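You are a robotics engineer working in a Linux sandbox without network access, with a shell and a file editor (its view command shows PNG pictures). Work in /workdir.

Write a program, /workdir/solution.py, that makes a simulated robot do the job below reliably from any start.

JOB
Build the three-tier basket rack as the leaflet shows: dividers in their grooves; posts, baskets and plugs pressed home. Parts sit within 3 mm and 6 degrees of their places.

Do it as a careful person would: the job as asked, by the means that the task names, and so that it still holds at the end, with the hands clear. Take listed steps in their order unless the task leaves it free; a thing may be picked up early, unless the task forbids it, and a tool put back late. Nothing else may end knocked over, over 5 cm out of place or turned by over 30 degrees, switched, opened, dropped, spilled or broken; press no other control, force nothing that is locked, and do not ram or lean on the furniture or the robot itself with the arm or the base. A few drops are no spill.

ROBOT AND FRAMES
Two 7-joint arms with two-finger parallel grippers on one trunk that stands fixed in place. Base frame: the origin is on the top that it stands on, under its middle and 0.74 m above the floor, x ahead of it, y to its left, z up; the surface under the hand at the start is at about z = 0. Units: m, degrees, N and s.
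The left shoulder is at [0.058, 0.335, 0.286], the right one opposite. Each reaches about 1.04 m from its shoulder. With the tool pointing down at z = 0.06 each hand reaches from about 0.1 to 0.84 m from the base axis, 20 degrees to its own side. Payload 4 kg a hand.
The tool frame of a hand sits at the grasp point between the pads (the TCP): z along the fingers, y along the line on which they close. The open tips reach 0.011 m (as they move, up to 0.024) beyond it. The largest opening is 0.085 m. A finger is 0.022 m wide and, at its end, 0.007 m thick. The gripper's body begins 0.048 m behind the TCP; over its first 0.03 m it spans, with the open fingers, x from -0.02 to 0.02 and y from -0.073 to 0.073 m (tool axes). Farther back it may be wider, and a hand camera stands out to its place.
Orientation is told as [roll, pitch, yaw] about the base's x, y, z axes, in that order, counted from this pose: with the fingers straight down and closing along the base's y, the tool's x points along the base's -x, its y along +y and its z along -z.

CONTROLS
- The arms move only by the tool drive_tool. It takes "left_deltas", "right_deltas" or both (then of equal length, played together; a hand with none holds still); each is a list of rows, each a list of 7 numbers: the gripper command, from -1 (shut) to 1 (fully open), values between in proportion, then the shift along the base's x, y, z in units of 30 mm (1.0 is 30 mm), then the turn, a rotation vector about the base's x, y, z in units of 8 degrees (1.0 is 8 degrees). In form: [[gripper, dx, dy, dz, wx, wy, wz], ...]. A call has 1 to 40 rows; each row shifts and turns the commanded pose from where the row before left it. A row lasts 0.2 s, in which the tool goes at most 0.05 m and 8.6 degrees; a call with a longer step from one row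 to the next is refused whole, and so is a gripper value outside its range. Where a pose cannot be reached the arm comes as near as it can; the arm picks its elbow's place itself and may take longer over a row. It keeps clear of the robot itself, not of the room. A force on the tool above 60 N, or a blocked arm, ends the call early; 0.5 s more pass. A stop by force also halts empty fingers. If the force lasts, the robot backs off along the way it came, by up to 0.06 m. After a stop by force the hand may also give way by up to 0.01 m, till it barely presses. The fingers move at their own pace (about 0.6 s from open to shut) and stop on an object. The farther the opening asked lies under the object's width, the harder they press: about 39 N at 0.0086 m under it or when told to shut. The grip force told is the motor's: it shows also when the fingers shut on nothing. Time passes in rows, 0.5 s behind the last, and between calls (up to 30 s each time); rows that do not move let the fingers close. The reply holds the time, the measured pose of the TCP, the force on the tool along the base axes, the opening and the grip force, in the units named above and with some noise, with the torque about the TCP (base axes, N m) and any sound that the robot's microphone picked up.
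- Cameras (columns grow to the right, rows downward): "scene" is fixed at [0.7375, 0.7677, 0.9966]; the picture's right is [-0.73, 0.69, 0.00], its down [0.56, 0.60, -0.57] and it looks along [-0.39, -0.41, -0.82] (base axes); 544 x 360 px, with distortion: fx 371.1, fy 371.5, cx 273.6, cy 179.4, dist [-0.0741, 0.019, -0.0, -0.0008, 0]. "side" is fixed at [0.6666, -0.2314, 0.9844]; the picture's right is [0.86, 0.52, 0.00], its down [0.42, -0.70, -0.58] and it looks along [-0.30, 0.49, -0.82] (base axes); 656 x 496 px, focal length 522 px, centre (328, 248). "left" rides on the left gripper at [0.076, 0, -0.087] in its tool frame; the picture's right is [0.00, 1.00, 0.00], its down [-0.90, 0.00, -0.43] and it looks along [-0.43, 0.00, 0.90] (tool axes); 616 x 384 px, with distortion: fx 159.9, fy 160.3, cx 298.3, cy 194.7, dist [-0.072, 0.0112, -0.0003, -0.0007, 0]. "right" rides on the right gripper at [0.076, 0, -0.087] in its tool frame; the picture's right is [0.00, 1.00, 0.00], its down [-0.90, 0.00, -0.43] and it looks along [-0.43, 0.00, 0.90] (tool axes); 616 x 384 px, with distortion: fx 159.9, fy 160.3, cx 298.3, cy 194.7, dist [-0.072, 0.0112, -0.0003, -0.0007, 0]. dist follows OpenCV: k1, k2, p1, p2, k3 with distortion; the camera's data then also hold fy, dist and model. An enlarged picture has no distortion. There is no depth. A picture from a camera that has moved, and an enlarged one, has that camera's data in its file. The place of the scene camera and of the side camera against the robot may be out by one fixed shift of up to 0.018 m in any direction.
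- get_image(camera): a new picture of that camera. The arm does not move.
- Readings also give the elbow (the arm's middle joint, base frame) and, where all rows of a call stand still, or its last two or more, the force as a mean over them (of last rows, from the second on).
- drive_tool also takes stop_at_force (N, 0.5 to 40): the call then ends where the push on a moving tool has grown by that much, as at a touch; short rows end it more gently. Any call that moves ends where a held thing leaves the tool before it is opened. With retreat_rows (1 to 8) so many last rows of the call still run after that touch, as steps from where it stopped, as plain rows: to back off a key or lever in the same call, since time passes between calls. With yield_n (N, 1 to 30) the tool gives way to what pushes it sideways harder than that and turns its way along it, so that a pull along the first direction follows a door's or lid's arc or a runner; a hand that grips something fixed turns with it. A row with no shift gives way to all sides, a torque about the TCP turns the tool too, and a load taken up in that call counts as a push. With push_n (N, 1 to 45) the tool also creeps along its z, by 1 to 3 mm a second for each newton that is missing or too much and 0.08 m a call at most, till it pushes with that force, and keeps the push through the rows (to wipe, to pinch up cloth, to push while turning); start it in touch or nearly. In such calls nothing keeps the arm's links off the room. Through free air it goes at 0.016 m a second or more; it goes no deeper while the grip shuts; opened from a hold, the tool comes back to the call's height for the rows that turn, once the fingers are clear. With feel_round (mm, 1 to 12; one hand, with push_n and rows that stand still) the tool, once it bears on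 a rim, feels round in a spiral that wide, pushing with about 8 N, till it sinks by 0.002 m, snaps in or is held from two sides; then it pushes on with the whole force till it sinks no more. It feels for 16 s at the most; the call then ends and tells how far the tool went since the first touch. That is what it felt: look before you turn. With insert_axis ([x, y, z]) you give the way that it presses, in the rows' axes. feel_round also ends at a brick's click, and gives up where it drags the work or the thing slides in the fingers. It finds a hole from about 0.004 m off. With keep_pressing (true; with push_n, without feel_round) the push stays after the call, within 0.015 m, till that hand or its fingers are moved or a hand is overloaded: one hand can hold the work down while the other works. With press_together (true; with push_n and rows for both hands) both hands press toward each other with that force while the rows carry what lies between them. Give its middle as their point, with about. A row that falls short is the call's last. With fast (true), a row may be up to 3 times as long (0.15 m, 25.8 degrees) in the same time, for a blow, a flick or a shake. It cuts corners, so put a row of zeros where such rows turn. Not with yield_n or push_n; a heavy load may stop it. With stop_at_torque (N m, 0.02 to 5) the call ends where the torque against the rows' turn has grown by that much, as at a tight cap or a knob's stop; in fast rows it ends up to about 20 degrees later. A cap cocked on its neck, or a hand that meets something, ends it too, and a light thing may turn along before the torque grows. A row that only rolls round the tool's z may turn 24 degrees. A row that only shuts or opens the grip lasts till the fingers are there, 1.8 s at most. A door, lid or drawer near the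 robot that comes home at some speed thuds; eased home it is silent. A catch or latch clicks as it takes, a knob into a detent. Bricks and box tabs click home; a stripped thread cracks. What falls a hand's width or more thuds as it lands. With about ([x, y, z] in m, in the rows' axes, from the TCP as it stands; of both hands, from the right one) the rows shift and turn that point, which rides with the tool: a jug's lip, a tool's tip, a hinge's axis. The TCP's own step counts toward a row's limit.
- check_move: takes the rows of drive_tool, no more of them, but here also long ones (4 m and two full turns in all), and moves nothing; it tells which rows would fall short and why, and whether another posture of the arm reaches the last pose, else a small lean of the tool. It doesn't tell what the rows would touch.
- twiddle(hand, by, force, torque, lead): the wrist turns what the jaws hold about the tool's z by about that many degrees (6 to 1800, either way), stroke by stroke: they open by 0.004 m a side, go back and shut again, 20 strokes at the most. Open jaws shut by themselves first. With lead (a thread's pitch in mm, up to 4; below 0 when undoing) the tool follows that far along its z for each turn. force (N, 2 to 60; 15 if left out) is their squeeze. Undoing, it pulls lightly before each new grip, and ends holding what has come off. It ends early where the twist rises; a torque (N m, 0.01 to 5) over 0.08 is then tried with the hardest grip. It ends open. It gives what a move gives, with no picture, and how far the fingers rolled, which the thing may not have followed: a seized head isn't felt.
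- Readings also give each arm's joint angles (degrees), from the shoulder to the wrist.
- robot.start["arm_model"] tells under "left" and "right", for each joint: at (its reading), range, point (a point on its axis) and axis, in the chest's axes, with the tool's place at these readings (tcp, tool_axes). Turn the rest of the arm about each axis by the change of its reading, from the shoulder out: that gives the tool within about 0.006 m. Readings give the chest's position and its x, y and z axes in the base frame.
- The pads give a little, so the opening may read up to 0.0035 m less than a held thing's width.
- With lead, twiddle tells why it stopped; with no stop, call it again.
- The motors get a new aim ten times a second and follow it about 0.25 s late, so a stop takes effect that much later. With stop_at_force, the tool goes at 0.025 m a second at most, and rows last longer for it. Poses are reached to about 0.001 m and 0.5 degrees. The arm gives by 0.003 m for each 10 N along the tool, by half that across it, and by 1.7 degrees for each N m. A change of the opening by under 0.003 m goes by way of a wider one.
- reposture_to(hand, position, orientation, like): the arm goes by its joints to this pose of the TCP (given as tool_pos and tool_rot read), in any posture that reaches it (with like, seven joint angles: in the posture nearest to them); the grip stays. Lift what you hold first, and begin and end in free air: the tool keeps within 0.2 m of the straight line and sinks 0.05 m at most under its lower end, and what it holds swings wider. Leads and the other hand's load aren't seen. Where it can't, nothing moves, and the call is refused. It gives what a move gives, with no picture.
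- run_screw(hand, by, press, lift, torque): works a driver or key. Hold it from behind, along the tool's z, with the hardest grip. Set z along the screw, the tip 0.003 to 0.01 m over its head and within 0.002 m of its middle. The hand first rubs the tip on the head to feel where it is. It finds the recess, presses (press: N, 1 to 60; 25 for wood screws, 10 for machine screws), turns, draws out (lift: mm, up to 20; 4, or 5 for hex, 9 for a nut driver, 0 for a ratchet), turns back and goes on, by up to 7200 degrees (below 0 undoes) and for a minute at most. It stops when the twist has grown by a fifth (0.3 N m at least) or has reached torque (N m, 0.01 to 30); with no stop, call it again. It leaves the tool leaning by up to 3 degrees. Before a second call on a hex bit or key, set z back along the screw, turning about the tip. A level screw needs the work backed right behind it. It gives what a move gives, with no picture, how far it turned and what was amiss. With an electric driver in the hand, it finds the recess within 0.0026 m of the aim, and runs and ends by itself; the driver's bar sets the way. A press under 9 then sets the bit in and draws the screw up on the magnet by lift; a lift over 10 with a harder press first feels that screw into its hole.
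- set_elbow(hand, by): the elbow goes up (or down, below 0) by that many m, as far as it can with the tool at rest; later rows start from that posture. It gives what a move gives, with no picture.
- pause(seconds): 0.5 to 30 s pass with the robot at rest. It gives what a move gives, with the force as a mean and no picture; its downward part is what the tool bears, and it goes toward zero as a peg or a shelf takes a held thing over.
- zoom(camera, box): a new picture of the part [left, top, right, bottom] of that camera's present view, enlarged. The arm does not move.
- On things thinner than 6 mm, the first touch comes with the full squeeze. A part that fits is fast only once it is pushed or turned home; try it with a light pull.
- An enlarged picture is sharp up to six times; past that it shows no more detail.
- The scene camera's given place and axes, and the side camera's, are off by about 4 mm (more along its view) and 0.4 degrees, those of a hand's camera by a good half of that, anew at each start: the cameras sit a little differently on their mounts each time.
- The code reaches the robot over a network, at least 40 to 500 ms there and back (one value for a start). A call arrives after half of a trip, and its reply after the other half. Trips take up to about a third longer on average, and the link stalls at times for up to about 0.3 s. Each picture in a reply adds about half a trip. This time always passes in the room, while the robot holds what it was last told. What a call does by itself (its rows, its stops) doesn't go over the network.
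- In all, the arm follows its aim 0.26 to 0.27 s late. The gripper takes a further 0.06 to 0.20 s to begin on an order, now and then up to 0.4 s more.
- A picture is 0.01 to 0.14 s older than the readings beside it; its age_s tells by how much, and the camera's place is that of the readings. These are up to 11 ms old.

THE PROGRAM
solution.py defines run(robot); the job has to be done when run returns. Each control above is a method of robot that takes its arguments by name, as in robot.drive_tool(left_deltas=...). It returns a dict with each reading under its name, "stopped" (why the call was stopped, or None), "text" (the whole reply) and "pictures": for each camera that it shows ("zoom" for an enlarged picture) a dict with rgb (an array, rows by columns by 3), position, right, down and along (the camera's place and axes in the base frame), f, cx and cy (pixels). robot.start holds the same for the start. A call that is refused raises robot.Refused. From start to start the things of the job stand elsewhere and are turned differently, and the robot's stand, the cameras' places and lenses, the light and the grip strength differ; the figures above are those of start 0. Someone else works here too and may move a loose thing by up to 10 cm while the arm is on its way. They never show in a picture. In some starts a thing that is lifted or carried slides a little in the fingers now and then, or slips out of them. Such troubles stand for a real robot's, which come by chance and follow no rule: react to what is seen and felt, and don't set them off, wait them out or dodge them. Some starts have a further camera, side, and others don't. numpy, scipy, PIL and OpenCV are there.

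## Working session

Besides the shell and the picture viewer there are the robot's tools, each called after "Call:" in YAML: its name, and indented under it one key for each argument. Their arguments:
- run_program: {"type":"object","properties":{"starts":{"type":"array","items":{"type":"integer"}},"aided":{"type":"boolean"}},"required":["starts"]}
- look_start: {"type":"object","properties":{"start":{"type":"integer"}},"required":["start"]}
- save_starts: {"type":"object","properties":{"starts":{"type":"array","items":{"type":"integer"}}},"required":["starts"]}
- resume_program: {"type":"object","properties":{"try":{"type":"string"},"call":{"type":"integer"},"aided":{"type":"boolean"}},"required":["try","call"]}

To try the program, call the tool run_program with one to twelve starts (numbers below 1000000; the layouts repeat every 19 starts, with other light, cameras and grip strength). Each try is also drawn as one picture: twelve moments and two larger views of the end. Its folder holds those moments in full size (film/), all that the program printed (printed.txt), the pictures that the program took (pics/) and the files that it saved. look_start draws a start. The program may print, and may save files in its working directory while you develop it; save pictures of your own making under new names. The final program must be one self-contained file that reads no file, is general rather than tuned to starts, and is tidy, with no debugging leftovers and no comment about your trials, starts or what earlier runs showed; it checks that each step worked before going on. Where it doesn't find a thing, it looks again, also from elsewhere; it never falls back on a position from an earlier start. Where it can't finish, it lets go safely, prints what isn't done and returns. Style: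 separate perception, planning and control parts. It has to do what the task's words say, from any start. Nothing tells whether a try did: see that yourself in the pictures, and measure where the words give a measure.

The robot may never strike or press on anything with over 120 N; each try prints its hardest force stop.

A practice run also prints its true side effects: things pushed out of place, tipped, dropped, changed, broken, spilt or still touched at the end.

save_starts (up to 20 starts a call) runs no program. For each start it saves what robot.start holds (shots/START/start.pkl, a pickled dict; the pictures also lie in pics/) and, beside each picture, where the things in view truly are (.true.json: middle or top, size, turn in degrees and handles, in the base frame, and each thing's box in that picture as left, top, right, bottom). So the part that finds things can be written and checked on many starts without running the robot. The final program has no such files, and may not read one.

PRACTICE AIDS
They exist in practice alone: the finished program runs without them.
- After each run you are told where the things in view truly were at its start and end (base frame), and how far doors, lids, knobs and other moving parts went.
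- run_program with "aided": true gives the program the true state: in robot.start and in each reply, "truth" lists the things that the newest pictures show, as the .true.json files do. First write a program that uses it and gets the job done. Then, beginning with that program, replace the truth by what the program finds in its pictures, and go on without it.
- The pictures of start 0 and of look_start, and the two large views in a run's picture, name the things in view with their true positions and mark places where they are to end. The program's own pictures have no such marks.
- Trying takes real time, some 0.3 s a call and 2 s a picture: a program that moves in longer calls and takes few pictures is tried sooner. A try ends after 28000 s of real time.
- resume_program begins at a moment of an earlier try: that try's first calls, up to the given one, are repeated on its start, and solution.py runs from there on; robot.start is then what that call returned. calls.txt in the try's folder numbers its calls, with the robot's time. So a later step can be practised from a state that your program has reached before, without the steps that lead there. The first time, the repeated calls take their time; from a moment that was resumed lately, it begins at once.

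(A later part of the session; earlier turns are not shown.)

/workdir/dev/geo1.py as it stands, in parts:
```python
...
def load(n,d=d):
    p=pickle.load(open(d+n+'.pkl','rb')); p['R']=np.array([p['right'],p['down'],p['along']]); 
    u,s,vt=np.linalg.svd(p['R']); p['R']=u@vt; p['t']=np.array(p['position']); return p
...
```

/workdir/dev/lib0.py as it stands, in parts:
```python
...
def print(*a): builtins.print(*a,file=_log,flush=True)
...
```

View /workdir/tmp/m.png

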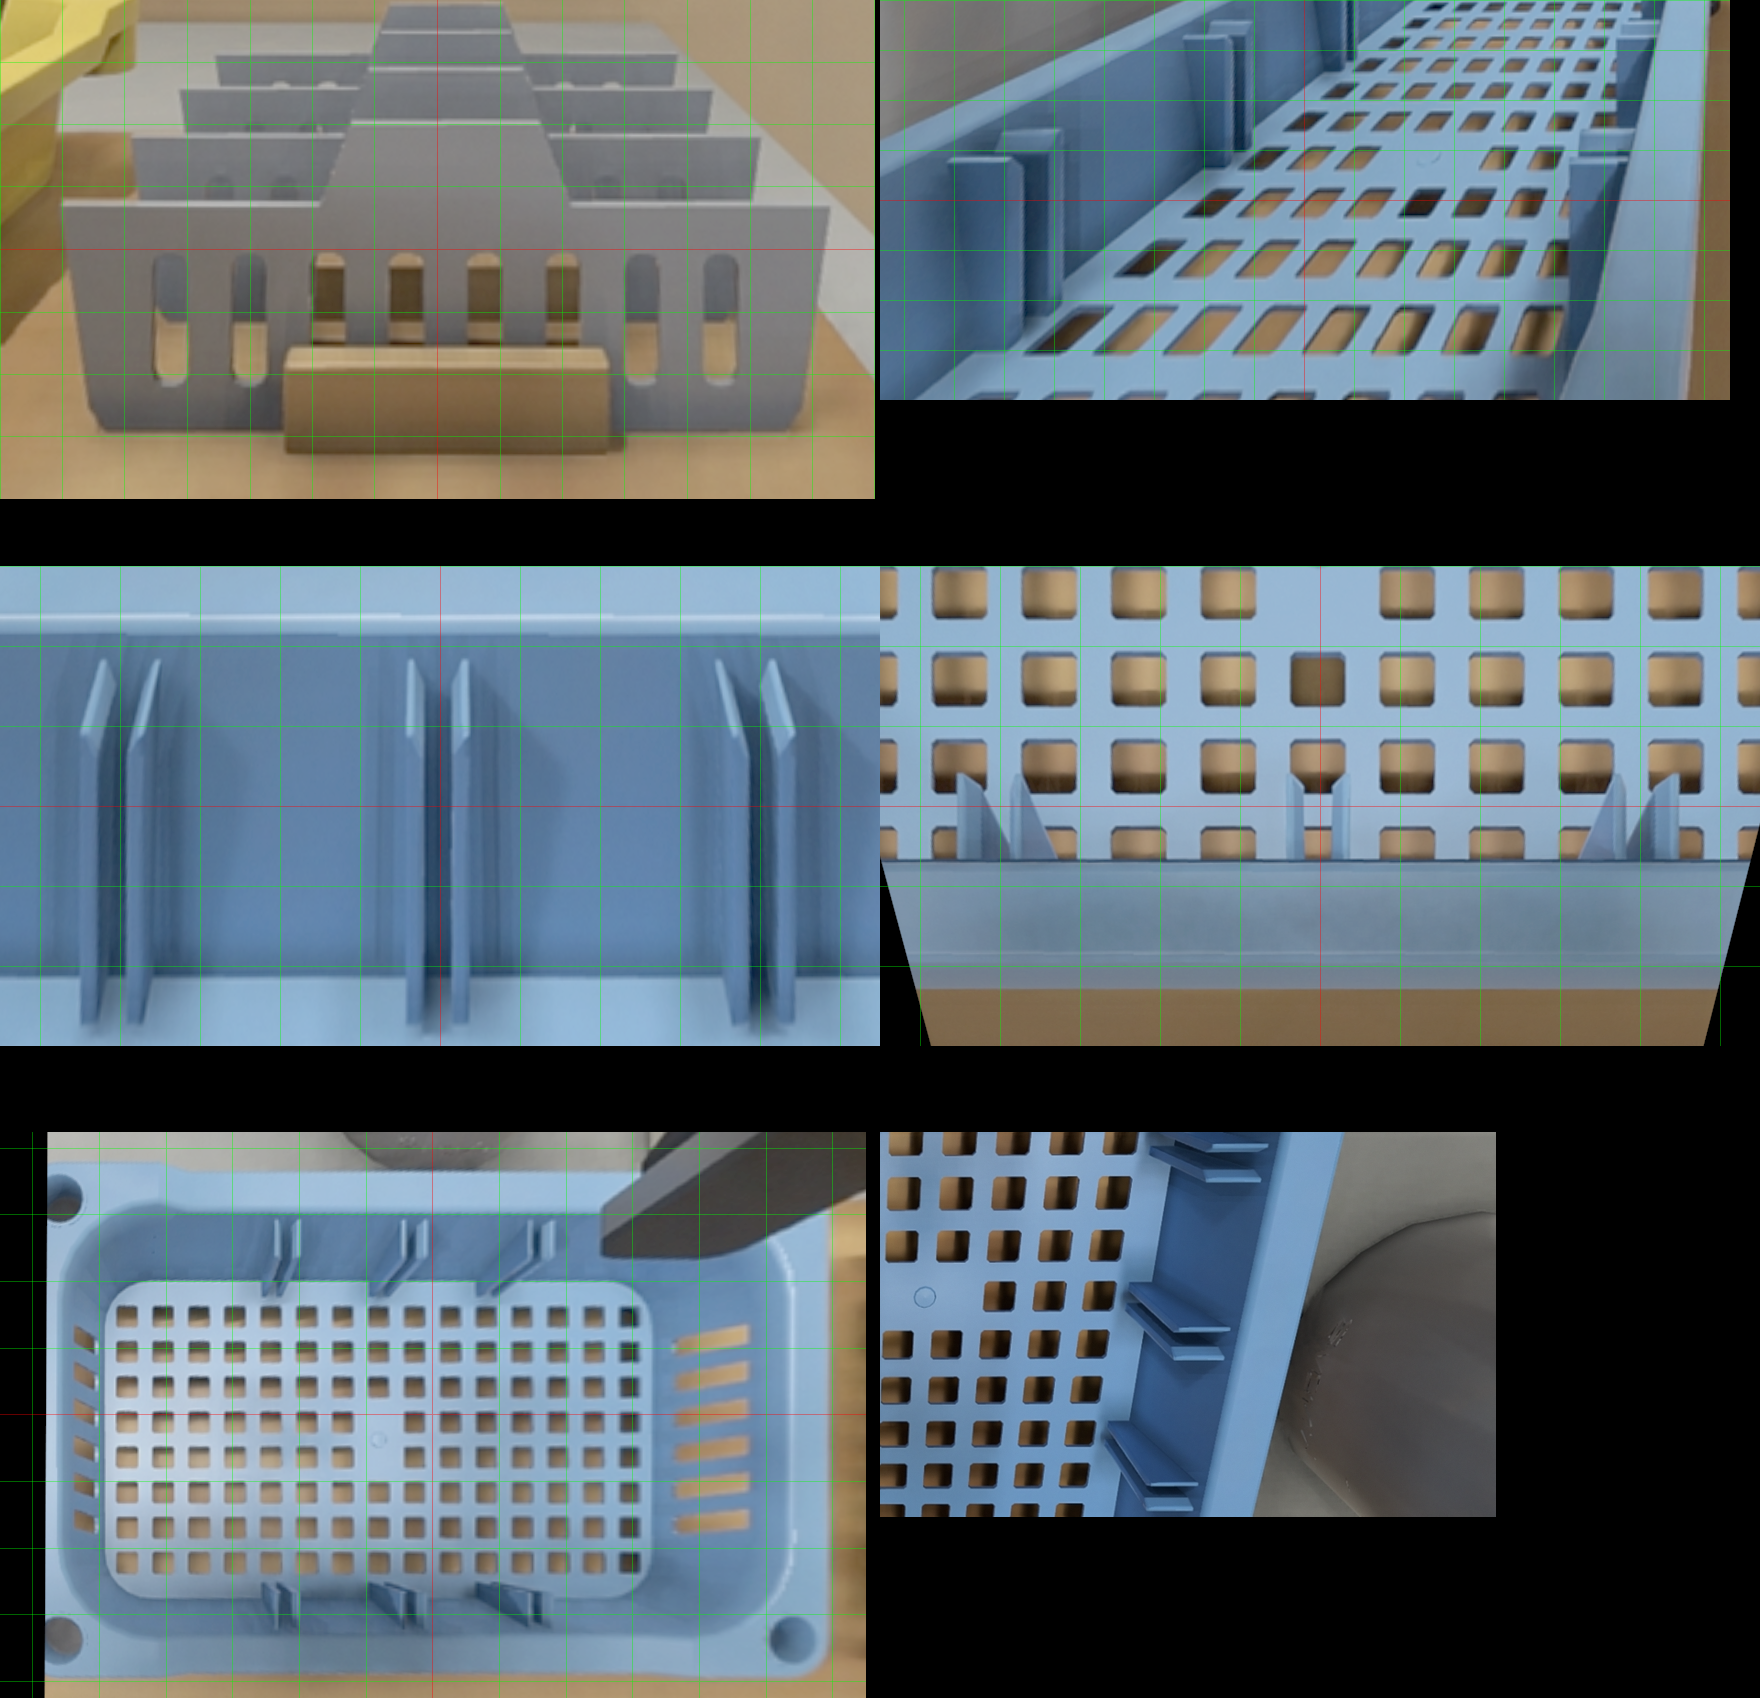

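```bash
cd /workdir && ls && ls dev runs && cat dev/lib0.py && cat dev/kin_only.py
```

```text
dev
pics
runs
shots
solution.py
start0
tmp
dev:
geo1.py
geo2.py
geo3.py
geo4.py
geo5.py
kin.py
kin_only.py
lg
lib0.py
mm
s1.py

runs:
002_start7
003_start7
004_start0
005_start0
006_start0
007_start0
008_start0
008_start3
009_start0
009_start3
009_start5
009_start7
010_start0
010_start3
import numpy as np, cv2, pickle
from scipy.spatial.transform import Rotation as Rot
R0=np.diag([-1.,1,-1])
def rpy2R(rpy): return Rot.from_euler('xyz',rpy,degrees=True).as_matrix()@R0
class Bot:
    def __init__(s,robot):
        s.r=robot; s.last=robot.start; s.g={'left':1.,'right':1.}
    def pose(s,h): return np.array(s.last[h+'_tool_pos']),rpy2R(s.last[h+'_tool_rot'])
    def go(s,h,p=None,rpy=None,g=None,step=0.04,show=True,**kw):
        p0,Rs=s.pose(h)
        p=p0 if p is None else np.array(p,float)
        R=Rs if rpy is None else rpy2R(rpy)
        if g is not None: s.g[h]=g
        w=Rot.from_matrix(R@Rs.T).as_rotvec(degrees=True); d=p-p0
        n=int(max(1,np.ceil(np.linalg.norm(d)/step),np.ceil(np.linalg.norm(w)/8)))
        rows=[[s.g[h],*(d/n/0.03),*(w/n/8)]]*n
        rows=[[float(x) for x in r] for r in rows]
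        for i in range(0,n,40):
            s.last=s.r.drive_tool(**{h+'_deltas':rows[i:i+40]},**kw)
        if show: s.show(h,p)
        return s.last
    def show(s,h,p=None):
        L=s.last
        print(L['t'],h,'aim',None if p is None else np.round(p,4),L[h+'_tool_pos'],L[h+'_tool_rot'],'F',L[h+'_contact_force'],'T',L[h+'_ft_torque'],'w',L[h+'_grip_width'],L[h+'_grasp_force'],'q',L[h+'_joint angles'],'stop',L['stopped'])
        known=('t:','left_','right_','chest')
        for l in L['text'].split('\n'):
            if not l.startswith(known) and 'allow a turn' not in l: print('    >>',l[:400])
    def keep(s,p,name):
        cv2.imwrite(name+'.png',p['rgb'][:,:,::-1]); pickle.dump(p,open(name+'.pkl','wb')); return p
    def img(s,cam,name): return s.keep(s.r.get_image(camera=cam)['pictures'][cam],name)
    def zoom(s,cam,box,name): return s.keep(s.r.zoom(camera=cam,box=[int(b) for b in box])['pictures']['zoom'],name)
CAMP=np.array([0.076,0,-0.087]); CAMR=np.array([[0,1,0],[-0.9031,0,-0.4295],[-0.4295,0,0.9031]])
def zoom_on(b,h,pt,mag,name):
    p,R=b.pose(h); c=CAMR@(R.T@(np.array(pt)-p)-CAMP); u=c[:2]/c[2]; r2=u@u; u=u*(1-0.072*r2+0.0112*r2*r2)*160+[298.3,194.7]
    w,hh=616/mag,384/mag
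    l=np.clip(u[0]-w/2,0,616-w); t=np.clip(u[1]-hh/2,0,384-hh)
    pic=b.r.zoom(camera=h,box=[int(l),int(t),int(l+w),int(t+hh)])['pictures']['zoom']
    pic['tool']=(p,R); pic['hand']=h
    return b.keep(pic,name)

STARTS={(0.338, 0.5): 0, (0.391, 0.427): 1, (0.431, 0.456): 2, (0.375, 0.461): 3, (0.409, 0.575): 4, (0.365, 0.548): 5, (0.395, 0.433): 6, (0.212, 0.78): 7, (0.475, 0.599): 8, (0.37, 0.506): 9, (0.388, 0.468): 10, (0.393, 0.427): 11, (0.369, 0.507): 12, (0.463, 0.523): 13, (0.446, 0.559): 14, (0.453, 0.53): 15, (0.414, 0.628): 16, (0.411, 0.474): 17, (0.382, 0.461): 18, (0.442, 0.609): 19}
def start_no(robot):
    p=robot.start['left_tool_pos']
    return min(STARTS.items(),key=lambda kv:abs(kv[0][0]-p[0])+abs(kv[0][1]-p[1]))[1]
import builtins
_log=open('log.txt','w')
def print(*a): builtins.print(*a,file=_log,flush=True)
def drive(b,h,rows,**kw):
    b.last=b.r.drive_tool(**{h+'_deltas':[[float(x) for x in r] for r in rows]},**kw); print('  kw',kw); b.show(h); return b.last
def grip(b,h,g,n=1):
    b.g[h]=g; return drive(b,h,[[g,0,0,0,0,0,0]]*n)
def repost(b,h,p,r,like=None):
    kw={} if like is None else dict(like=[float(x) for x in like])
    b.last=b.r.reposture_to(hand=h,position=[float(x) for x in p],orientation=[r[0],r[1],(r[2]+180)%360-180],**kw); b.show(h,p)
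def zoom_fixed(b,cam,pt,mag,name):
    p=b.r.start['pictures'][cam] if cam in b.r.start['pictures'] else b.r.get_image(camera=cam)['pictures'][cam]
    H,W=p['rgb'].shape[:2]; c=np.array([p['right'],p['down'],p['along']])@(np.array(pt)-p['position']); u=c[:2]/c[2]
    if 'dist' in p: r2=u@u; u=u*(1+p['dist'][0]*r2+p['dist'][1]*r2*r2)
    u=u*p['f']+[p['cx'],p['cy']]; w,hh=W/mag,H/mag
    l=np.clip(u[0]-w/2,0,W-w); t=np.clip(u[1]-hh/2,0,H-hh)
    return b.zoom(cam,[l,t,l+w,t+hh],name)
def truth(b,name):
    r=b.r.get_image(camera='scene'); print('truth',[(t['centre'],t['yaw'],t['tilt'],t['foot_top_z']) for t in r['truth'] if t['name']==name])
import numpy as np, pickle
from scipy.spatial.transform import Rotation as Rot
R0=np.diag([-1.,1,-1])
def rpy2R(rpy): return Rot.from_euler('xyz',rpy,degrees=True).as_matrix()@R0
def rotm(a,t):
    K=np.array([[0,-a[2],a[1]],[a[2],0,-a[0]],[-a[1],a[0],0]])
    return np.eye(3)+np.sin(t)*K+(1-np.cos(t))*K@K
class Arm:
    def __init__(s,start,h):
        m=start['arm_model'][h]; c=np.array(start['chest position'])
        s.at=np.radians(m['at']); s.rng=np.radians(m['range']); s.pt=np.array(m['point'])+c
        s.ax=np.array(m['axis']); s.ax/=np.linalg.norm(s.ax,axis=1)[:,None]
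        s.tcp=np.array(m['tcp'])+c; s.R=np.array(m['tool_axes']).T
    def fk(s,q):
        R=np.eye(3); t=np.zeros(3); P=[];A=[]
        for i in range(7):
            P.append(R@s.pt[i]+t); A.append(R@s.ax[i])
            Ri=rotm(s.ax[i],q[i]-s.at[i]); t=t+R@(s.pt[i]-Ri@s.pt[i]); R=R@Ri
        return R@s.tcp+t,R@s.R,np.array(P),np.array(A)
    def ik(s,p,R,q,it=100):
        q=q.copy()
        for k in range(it):
            pp,RR,P,A=s.fk(q)
            e=np.r_[p-pp,0.3*Rot.from_matrix(R@RR.T).as_rotvec()]
            if np.linalg.norm(e)<1e-4: return q,True
            J=np.vstack([np.cross(A,pp-P).T,0.3*A.T])
            for _ in range(3):
                dq=J.T@np.linalg.solve(J@J.T+1e-4*np.eye(6),e)
                bad=((q>=s.rng[:,1]-1e-6)&(dq>0))|((q<=s.rng[:,0]+1e-6)&(dq<0))
                if not bad.any(): break
                J[:,bad]=0
            dq*=min(1,0.3/max(np.abs(dq).max(),1e-9))
            q=np.clip(q+dq,s.rng[:,0],s.rng[:,1])
        return q,False
```

View /workdir/start0/pics/000_scene.png

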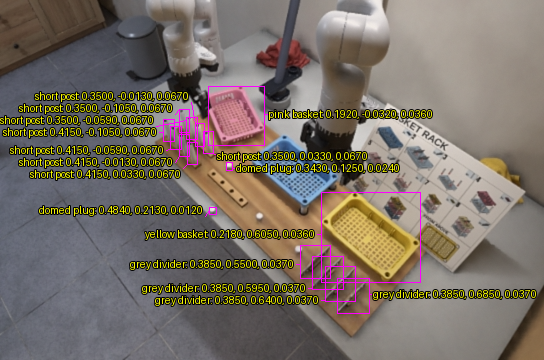

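View /workdir/start0/pics/000_side.png

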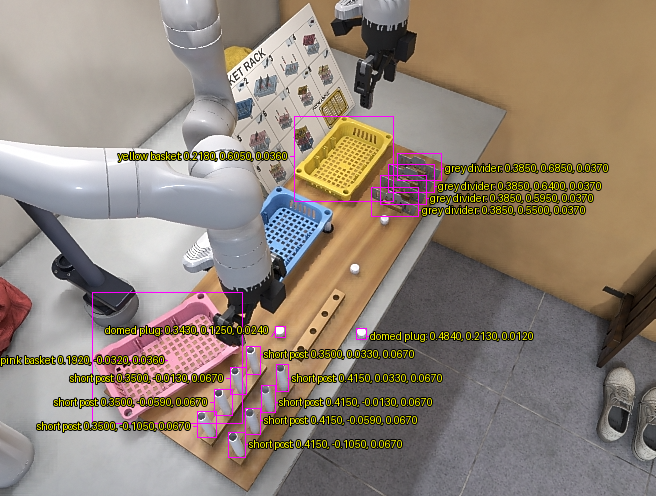

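```bash
cd /workdir && python -c "
import pickle,json,glob,numpy as np
s=pickle.load(open('shots/0/start.pkl','rb'))
print(s.keys())
print(json.dumps(s['arm_model'])[:2500])
print(s['text'][:1500])
for n in range(19):
    s=pickle.load(open(f'shots/{n}/start.pkl','rb'))
    T={}
    for f in glob.glob(f'shots/{n}/pics/*.true.json')+glob.glob(f'shots/{n}/*.true.json'):
        d=json.load(open(f))
        d=d if isinstance(d,list) else d.get('things',d)
        for t in d:
            c=t.get('centre') or t.get('middle')
            T[(t['name'],tuple(c))]=t
    print(n,list(s['pictures']),np.round(s['chest position'],3),'L',s['left_tool_pos'],'R',s['right_tool_pos'],[(k[0][:4],k[1],T[k].get('yaw')) for k in T if 'basket' in k[0] or 'plug' in k[0]])
"; cat dev/s1.py | head -50
```

```text
dict_keys(['stopped', 'text', 't', 'left_tool_pos', 'left_tool_rot', 'left_contact_force', 'left_ft_torque', 'left_grip_width', 'left_grasp_force', 'left_joint angles', 'left_elbow', 'right_tool_pos', 'right_tool_rot', 'right_contact_force', 'right_ft_torque', 'right_grip_width', 'right_grasp_force', 'right_joint angles', 'right_elbow', 'chest position', 'chest axes', 'pictures', 'arm_model'])
{"left": {"at": [-18.94, 1.38, 13.2, 92.96, -0.32, 85.7, -147.83], "range": [[-175.0, 175.0], [-126.0, 126.0], [-175.0, 175.0], [2.0, 145.0], [-175.0, 175.0], [-117.0, 117.0], [-175.0, 175.0]], "point": [[0.06, 0.33, -0.1283], [0.0583, 0.3351, 0.0], [0.061, 0.3428, 0.2104], [0.0691, 0.339, 0.4206], [0.2485, 0.4442, 0.405], [0.338, 0.5003, 0.397], [0.3381, 0.5002, 0.2296]], "axis": [[0.0, 0.0, -1.0], [-0.3246, 0.9458, 0.0], [0.0227, 0.0078, 0.9997], [-0.532, 0.8467, 0.0055], [0.8442, 0.5308, -0.0749], [-0.5323, 0.8465, 0.0], [0.0, 0.0, -1.0]], "slides": [false, false, false, false, false, false, false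], "tcp": [0.3381, 0.5002, 0.0875], "tool_axes": [[-1.0, 0.0002, 0.0], [0.0002, 1.0, 0.0], [0.0, 0.0, -1.0]]}, "right": {"at": [49.81, 26.49, 0.19, 81.48, -0.09, 72.03, 130.37], "range": [[-175.0, 175.0], [-126.0, 126.0], [-175.0, 175.0], [2.0, 145.0], [-175.0, 175.0], [-117.0, 117.0], [-175.0, 175.0]], "point": [[0.06, -0.33, -0.1283], [0.0641, -0.3335, 0.0], [0.1295, -0.2659, 0.1883], [0.1852, -0.1901, 0.3766], [0.3088, -0.0349, 0.3123], [0.374, 0.0419, 0.2796], [0.3739, 0.0421, 0.1122]], "axis": [[0.0, 0.0, 1.0], [-0.7639, 0.6453, 0.0], [-0.2878, -0.3408, -0.895], [-0.762, 0.6476, -0.0015], [-0.6163, -0.7246, 0.3085], [-0.7617, 0.6479, 0.0001], [0.0, -0.0002, 1.0]], "slides": [false, false, false, false, false, false, false], "tcp": [0.3739, 0.0421, -0.0299], "tool_axes": [[-1.0, 0.0003, 0.0], [0.0003, 1.0, 0.0002], [0.0, 0.0002, -1.0]]}}
t: 0.0
left_tool_pos: [0.3382, 0.5001, 0.3733]
left_tool_rot: [0.0, 0.0, 0.0]
left_contact_force: [0.7, 0.0, -0.3]
left_ft_torque: [0.0, -0.02, 0.02]
left_grip_width: 0.0852
left_grasp_force: 0.1
left_joint angles: [-18.9, 1.4, 13.2, 93.0, -0.3, 85.7, -147.8]
left_elbow: [0.0707, 0.3396, 0.7061]
right_tool_pos: [0.3738, 0.0421, 0.2559]
right_tool_rot: [0.0, 0.0, 0.0]
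right_contact_force: [0.3, 0.7, -0.2]
right_ft_torque: [-0.02, 0.02, 0.0]
right_grip_width: 0.0853
right_grasp_force: 0.1
right_joint angles: [49.8, 26.5, 0.2, 81.5, -0.1, 72.0, 130.4]
right_elbow: [0.187, -0.1905, 0.66]
chest position: [-0.0, -0.0002, 0.2859]
chest axes: [[1.0, -0.0002, 0.0], [0.0002, 1.0, 0.0], [0.0, 0.0, 1.0]]
0 ['scene', 'right', 'left', 'side'] [-0.    -0.     0.286] L [0.3382, 0.5001, 0.3733] R [0.3738, 0.0421, 0.2559] [('pink', (0.192, -0.032, 0.036), 68.0), ('yell', (0.218, 0.605, 0.036), 90.0), ('dome', (0.343, 0.125, 0.024), -44.0), ('dome', (0.484, 0.213, 0.012), 135.0)]
1 ['scene', 'right', 'left', 'side'] [ 0.    -0.     0.286] L [0.3911, 0.4269, 0.3724] R [0.3743, 0.0376, 0.3635] [('pink', (0.14, 0.013, 0.036), -89.0), ('yell', (0.219, 0.633, 0.036), -89.0), ('dome', (0.35, -0.189, 0.012), 175.0), ('dome', (0.417, 0.482, 0.024), -130.0)]
2 ['scene', 'right', 'left', 'side'] [0.    0.    0.286] L [0.4307, 0.4556, 0.3645] R [0.375, 0.0296, 0.3075] [('pink', (0.181, -0.038, 0.036), -108.0), ('yell', (0.218, 0.605, 0.036), 90.0), ('dome', (0.323, 0.308, 0.024), 180.0), ('dome', (0.251, 0.13, 0.024), 95.0)]
3 ['scene', 'right', 'left', 'side'] [ 0.    -0.     0.286] L [0.3754, 0.4608, 0.3518] R [0.3743, 0.0378, 0.3165] [('pink', (0.218, -0.005, 0.036), 90.0), ('yell', (0.218, 0.605, 0.036), 90.0), ('dome', (0.411, 0.44, 0.024), -37.0), ('dome', (0.459, 0.082, 0.024), 163.0)]
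4 ['scene', 'right', 'left', 'side'] [-0.     0.     0.286] L [0.4089, 0.5754, 0.3039] R [0.3742, 0.0368, 0.2558] [('pink', (0.218, -0.12, 0.036), 107.0), ('yell', (0.218, 0.605, 0.036), 90.0), ('dome', (0.349, 0.227, 0.024), 164.0), ('dome', (0.397, 0.314, 0.024), -44.0)]
5 ['scene', 'right', 'left', 'side'] [-0.     0.     0.286] L [0.3649, 0.5483, 0.3559] R [0.374, 0.0411, 0.3114] [('pink', (0.218, -0.005, 0.036), 90.0), ('yell', (0.218, 0.605, 0.036), 90.0), ('dome', (0.489, -0.167, 0.012), -53.0), ('dome', (0.406, 0.322, 0.024), 110.0)]
6 ['scene', 'right', 'left', 'side'] [ 0.    -0.     0.286] L [0.3954, 0.433, 0.384] R [0.3754, 0.0237, 0.2931] [('pink', (0.208, -0.026, 0.036), 76.0), ('yell', (0.218, 0.605, 0.036), 90.0), ('dome', (0.455, -0.071, 0.024), 46.0), ('dome', (0.483, 0.229, 0.012), -153.0)]
7 ['scene', 'right', 'left', 'side'] [0.    0.    0.286] L [0.2116, 0.7804, 0.2906] R [0.3752, 0.0252, 0.3655] [('pink', (0.218, -0.005, 0.036), 90.0), ('yell', (0.218, 0.605, 0.036), 90.0), ('dome', (0.171, 0.147, 0.024), 69.0), ('dome', (0.488, -0.151, 0.012), -72.0)]
8 ['scene', 'right', 'left', 'side'] [-0.    -0.     0.286] L [0.4753, 0.5991, 0.2906] R [0.3753, -0.0263, 0.3278] [('pink', (0.194, -0.067, 0.036), 1.0), ('yell', (0.218, 0.605, 0.036), 90.0), ('dome', (0.443, 0.281, 0.024), 179.0), ('dome', (0.426, 0.125, 0.024), -149.0)]
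9 ['scene', 'right', 'left', 'side'] [0.    0.    0.286] L [0.37, 0.5062, 0.3507] R [0.3752, 0.0243, 0.305] [('pink', (0.229, -0.046, 0.036), 95.0), ('yell', (0.218, 0.605, 0.036), 90.0), ('dome', (0.49, 0.437, 0.012), -103.0), ('dome', (0.368, 0.35, 0.024), -33.0)]
10 ['scene', 'right', 'left', 'side'] [0.    0.    0.286] L [0.3884, 0.4683, 0.368] R [0.3738, 0.0418, 0.2869] [('pink', (0.192, 0.0, 0.036), 117.0), ('yell', (0.218, 0.605, 0.036), 90.0), ('dome', (0.438, 0.108, 0.024), -152.0), ('dome', (0.452, 0.317, 0.024), -158.0)]
11 ['scene', 'right', 'left', 'side'] [-0.    -0.     0.286] L [0.3932, 0.4272, 0.362] R [0.3706, 0.0646, 0.2557] [('pink', (0.189, 0.021, 0.036), -115.0), ('yell', (0.218, 0.605, 0.036), 90.0), ('dome', (0.439, 0.108, 0.024), 0.0), ('dome', (0.452, -0.053, 0.024), 4.0)]
12 ['scene', 'right', 'left', 'side'] [-0.    -0.     0.286] L [0.3687, 0.5071, 0.323] R [0.3738, 0.0431, 0.2927] [('pink', (0.205, 0.009, 0.036), -78.0), ('yell', (0.268, 0.605, 0.036), 90.0), ('dome', (0.418, 0.127, 0.024), 135.0), ('dome', (0.422, -0.141, 0.024), 4.0)]
13 ['scene', 'right', 'left', 'side'] [0.    0.    0.286] L [0.4625, 0.5232, 0.2949] R [0.3756, 0.023, 0.2559] [('pink', (0.182, -0.023, 0.036), 79.0), ('yell', (0.218, 0.605, 0.036), 90.0), ('dome', (0.456, -0.017, 0.024), 65.0), ('dome', (0.443, 0.258, 0.024), -92.0)]
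14 ['scene', 'right', 'left', 'side'] [-0.    -0.     0.286] L [0.4456, 0.5593, 0.2887] R [0.376, 0.0109, 0.3058] [('pink', (0.193, -0.024, 0.036), -123.0), ('yell', (0.218, 0.605, 0.036), 90.0), ('dome', (0.344, 0.212, 0.024), -117.0), ('dome', (0.395, -0.162, 0.012), -4.0)]
15 ['scene', 'right', 'left', 'side'] [-0.    -0.     0.286] L [0.4532, 0.5303, 0.3257] R [0.3761, 0.0106, 0.3566] [('pink', (0.218, -0.005, 0.036), 90.0), ('yell', (0.218, 0.605, 0.036), 90.0), ('dome', (0.381, 0.376, 0.024), 40.0), ('dome', (0.487, 0.01, 0.012), -170.0)]
16 ['scene', 'right', 'left', 'side'] [ 0.    -0.     0.286] L [0.4138, 0.6281, 0.3397] R [0.3747, 0.0364, 0.3358] [('pink', (0.163, -0.082, 0.036), -91.0), ('yell', (0.218, 0.605, 0.036), 90.0), ('dome', (0.436, 0.188, 0.024), -82.0), ('dome', (0.384, 0.376, 0.024), 102.0)]
17 ['scene', 'right', 'left', 'side'] [-0.    -0.     0.286] L [0.4107, 0.4738, 0.3161] R [0.3757, 0.0218, 0.3364] [('pink', (0.214, -0.048, 0.036), -109.0), ('yell', (0.218, 0.605, 0.036), 90.0), ('dome', (0.424, 0.388, 0.024), -171.0), ('dome', (0.487, 0.163, 0.012), 151.0)]
18 ['scene', 'right', 'left', 'side'] [-0.    -0.     0.286] L [0.3821, 0.4613, 0.3621] R [0.3754, 0.0244, 0.2558] [('pink', (0.2, 0.021, 0.036), -108.0), ('yell', (0.218, 0.605, 0.036), 90.0), ('dome', (0.34, 0.382, 0.024), -50.0), ('dome', (0.485, 0.18, 0.012), -21.0)]
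def zz(b,h,pt,mag,name):
    p=zoom_on(b,h,pt,mag,name); p['left']=b.pose('left'); p['ql']=b.last['left_joint angles']; p['qr']=b.last['right_joint angles']; b.keep(p,name)
def hand(b):
    b.go('right',[0.45,0.05,0.37],[90,0,0])
    b.go('left',[0.374,0.42,0.25],[0,0,-180+1e-3],g=1); zz(b,'right',[0.374,0.42,0.37],2,'h0')
    b.go('left',[0.374,0.42,0.30],[0,0,-90],g=1); zz(b,'right',[0.374,0.42,0.35],4,'h1')
    b.go('left',g=0); zz(b,'right',[0.374,0.42,0.35],4,'h2')
    b.go('left',g=-1);b.go('left',g=-1); zz(b,'right',[0.374,0.42,0.35],4,'h3')
    b.go('right',[0.25,0.05,0.3],[90,0,0]); zz(b,'right',[0.06,0.33,0.28],2,'h4')
    b.go('right',[0.33,-0.15,0.3],[0,0,0]);b.go('right',[0.3,-0.1,0.3],[0,0,-90]);b.go('right',[0.25,0.0,0.25],[0,-50,-179]); zz(b,'right',[0,0,0.2],1.3,'h5')
    b.go('right',[0.22,-0.15,0.25],[0,-50,-210]); zz(b,'right',[0,0,0.2],1.3,'h6')
def div(b):
    b.go('right',[0.36,-0.1,0.30])
    b.go('left',[0.385,0.50,0.2],[0,0,-90]); b.go('left',[0.385,0.45,0.2],[0,0,-180]);b.go('left',[0.385,0.45,0.15],[0,0,-270]); b.go('left',[0.385,0.46,0.10],[0,-45,-270]); zz(b,'left',[0.385,0.55,0.04],3,'v0')
    b.go('left',[0.30,0.30,0.25],[0,0,-270]);b.go('left',[0.25,0.30,0.17],[0,-25,-180]); 
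    zz(b,'left',[0.218,0.30,0.05],2,'v1'); zz(b,'left',[0.16,0.30,0.05],6,'v2'); zz(b,'left',[0.275,0.30,0.05],6,'v3')
    b.go('left',[0.25,0.30,0.17],[0,0,-270]); zz(b,'left',[0.218,0.30,0.05],2,'v4');zz(b,'left',[0.16,0.30,0.05],6,'v5')
    b.go('left',[0.3,0.28,0.13],[0,-45,-270]); zz(b,'left',[0.218,0.30,0.05],2,'v6')
def run(robot):
    b=Bot(robot)
    {0:hand,3:div}[start_no(robot)](b)
```

```bash
cd /workdir && cat dev/geo1.py dev/geo3.py dev/mm dev/lg; ls runs/009_start0 runs/010_start0 shots/0 shots/0/pics; cat runs/010_start0/printed.txt | head -40
```

```text
import pickle,cv2,numpy as np,sys
from scipy.spatial.transform import Rotation as Rot
from scipy.optimize import least_squares
d='runs/007_start0/'
CAMP=np.array([0.076,0,-0.087]); CAMR=np.array([[0,1,0],[-0.9031,0,-0.4295],[-0.4295,0,0.9031]])
def load(n,d=d):
    p=pickle.load(open(d+n+'.pkl','rb')); p['R']=np.array([p['right'],p['down'],p['along']]); 
    u,s,vt=np.linalg.svd(p['R']); p['R']=u@vt; p['t']=np.array(p['position']); return p
def corrected(p,c):
    q=dict(p); q['R']=Rot.from_rotvec(c[3:6]).as_matrix()@p['R']; q['t']=p['t']+p['R'].T@c[:3]
    if len(c)>6: q['f']=p['f']*(1+c[6]); 
    if len(c)>7: q['cx']=p['cx']+c[7]; q['cy']=p['cy']+c[8]
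    return q
def proj(p,X):
    c=(X-p['t'])@p['R'].T
    return c[...,:2]/c[...,2:]*p['f']+[p['cx'],p['cy']]
def rect(p,o,ex,ey,w,h,res):
    a=(np.arange(int(w/res))-(int(w/res)-1)/2)*res; b=(np.arange(int(h/res))-(int(h/res)-1)/2)*res
    X=np.array(o)+a[None,:,None]*np.array(ex)+b[:,None,None]*np.array(ey)
    u=proj(p,X).astype(np.float32)
    return cv2.remap(p['rgb'],u[...,0],u[...,1],cv2.INTER_LINEAR)
if __name__=='__main__':
    names=[f'lb{i}' for i in range(7)]+['rb0','rb1','rb2']
    P={n:load(n) for n in names}
    for n in names[:3]+names[-2:]:
        p=P[n]; tp,R=p['tool']; print(n,p['f'],p['cx'],p['cy'],(R.T@(p['t']-tp)).round(4),np.round(Rot.from_matrix(p['R']@R@CAMR.T).as_rotvec(degrees=True),2))
    blobs={}
    for n,p in P.items():
        im=p['rgb'].astype(np.float32); bl=(im[...,2]-im[...,0])/(im.sum(2)+30)
        up=cv2.resize(bl,None,fx=4,fy=4,interpolation=cv2.INTER_CUBIC)
        bg=cv2.morphologyEx(up,cv2.MORPH_CLOSE,np.ones((81,81)))
        m=((up<0.04)).astype(np.uint8)
        k,lab,st,ce=cv2.connectedComponentsWithStats(m)
        blobs[n]=(ce[(st[:,4]>300)&(st[:,4]<10000)]+0.5)/4-0.5
    # find floor height by consistency
    for z in np.arange(0.03,0.07,0.004):
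        A=[]
        for n in ['lb0','lb5','lb2','lb3']:
            p=P[n]; r=np.c_[(blobs[n]-[p['cx'],p['cy']])/p['f'],np.ones(len(blobs[n]))]@p['R']
            X=p['t']+r*((z-p['t'][2])/r[:,2])[:,None]; X=X[(abs(X[:,0]-0.218)<0.04)&(abs(X[:,1]-0.3)<0.07)]; A.append(X)
        print(round(z,3),[round(1000*np.median(np.linalg.norm(a[:,None]-A[0][None],axis=2).min(1)),2) for a in A[1:]])
    pickle.dump(blobs,open('tmp/blobs.pkl','wb'))
    sys.path.insert(0,'tmp'); from mont import mont
    mont([rect(P[n],[0.218,0.3,0.046],[0,1,0],[1,0,0],0.26,0.17,0.0004)[:,:,::-1] for n in ['lb0','lb5','lb2','lb3']],2,'tmp/m1.png')
import sys,glob,os; sys.path.insert(0,'dev'); sys.path.insert(0,'tmp')
from geo1 import *
np.set_printoptions(suppress=True,precision=5,linewidth=150)
def blobs_of(p):
    im=p['rgb'].astype(np.float32); bl=(im[...,2]-im[...,0])/(im.sum(2)+30)
    up=cv2.resize(bl,None,fx=4,fy=4,interpolation=cv2.INTER_CUBIC)
    k,lab,st,ce=cv2.connectedComponentsWithStats((up<0.04).astype(np.uint8))
    return (ce[(st[:,4]>100)&(st[:,4]<10000)]+0.5)/4-0.5
I,J=np.meshgrid(np.arange(15)-7,np.arange(8)-3.5); I=I.ravel();J=J.ravel()
def grid(x): return np.c_[J*x[7],I*x[6],0*I]@Rot.from_rotvec(x[3:6]).as_matrix().T+x[:3]
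for d in ['runs/008_start0/','runs/008_start3/']:
    names=sorted(os.path.basename(f)[:-4] for f in glob.glob(d+'?b*.pkl'))
    P={n:load(n,d) for n in names}; blobs={n:blobs_of(p) for n,p in P.items()}
    for n in names[:2]+names[-2:]:
        p=P[n]; tp,R=p['tool']; print(n,(R.T@(p['t']-tp)).round(4),np.round(Rot.from_matrix(p['R']@R@CAMR.T).as_rotvec(degrees=True),2))
    def cam(x,n): return corrected(P[n],np.r_[x[8:14] if n[0]=='l' else x[14:20],x[20:]])
    x=np.zeros(20); x[:3]=[0.218,0.30,0.027]; x[6:8]=0.01346,0.0132
    for it in range(5):
        M={}
        for n in names:
            u=proj(cam(x,n),grid(x)); D=np.linalg.norm(u[:,None]-blobs[n][None],axis=2); j=D.argmin(1); ok=D.min(1)<(6 if it<3 else 2)
            M[n]=(ok,blobs[n][j[ok]])
        def res(x): return np.concatenate([(proj(cam(x,n),grid(x))[M[n][0]]-M[n][1]).ravel() for n in names]+[x[8:20]*np.tile([50]*3+[25]*3,2)])
        x=least_squares(res,x,loss='soft_l1',f_scale=0.3,x_scale=0.001).x
    print(x)
    for n in names:
        e=proj(cam(x,n),grid(x))[M[n][0]]-M[n][1]; 
        # free pose per view
        f=lambda c:(proj(corrected(cam(x,n),c),grid(x))[M[n][0]]-M[n][1]).ravel()
        r=least_squares(f,np.zeros(6),loss='soft_l1',f_scale=0.2,x_scale=0.001)
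        print(n,len(e),np.median(e,0).round(2),np.median(abs(e),0).round(2),'free',np.median(abs(r.fun)).round(3),(r.x[:3]*1000).round(1),np.degrees(r.x[3:]).round(2))
    r=least_squares(res,np.r_[x,0,0,0],loss='soft_l1',f_scale=0.3,x_scale=np.r_[[0.001]*21,1,1]); print(r.x,np.median(abs(r.fun)),np.median(abs(res(x))))
    pickle.dump(x,open(d+'ba.pk','wb'))
#!/usr/bin/env python3
import sys,glob,os; sys.path.insert(0,'/workdir/tmp')
from mont import mont
cols=int(sys.argv[1]); sc=float(sys.argv[2]); fs=[f for a in sys.argv[3:] for f in sorted(glob.glob(a))]
mont(fs,cols,'/workdir/tmp/m.png',scale=sc,labels=[os.path.basename(f)[:-4] for f in fs])
#!/bin/bash
grep -v 'kw {}' runs/$1/log.txt | sed 's/ q \[.*\] stop/ stop/; s/ stop None//' | cut -c1-${2:-220}
runs/009_start0:
calls.txt
film
film.png
g-0.3.pkl
g-0.3.png
g-0.5.pkl
g-0.5.png
g-0.7.pkl
g-0.7.png
g-1.pkl
g-1.png
g0.5.pkl
g0.5.png
g0.pkl
g0.png
log.txt
pics
printed.txt
solution.py

runs/010_start0:
calls.txt
film
film.png
h0.pkl
h0.png
h1.pkl
h1.png
h2.pkl
h2.png
h3.pkl
h3.png
h4.pkl
h4.png
h5.pkl
h5.png
h6.pkl
h6.png
log.txt
pics
printed.txt
solution.py

shots/0:
pics
start.pkl

shots/0/pics:
000_left.json
000_left.png
000_left.true.json
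000_right.json
000_right.png
000_right.true.json
000_scene.json
000_scene.png
000_scene.true.json
000_side.json
000_side.png
000_side.true.json
```

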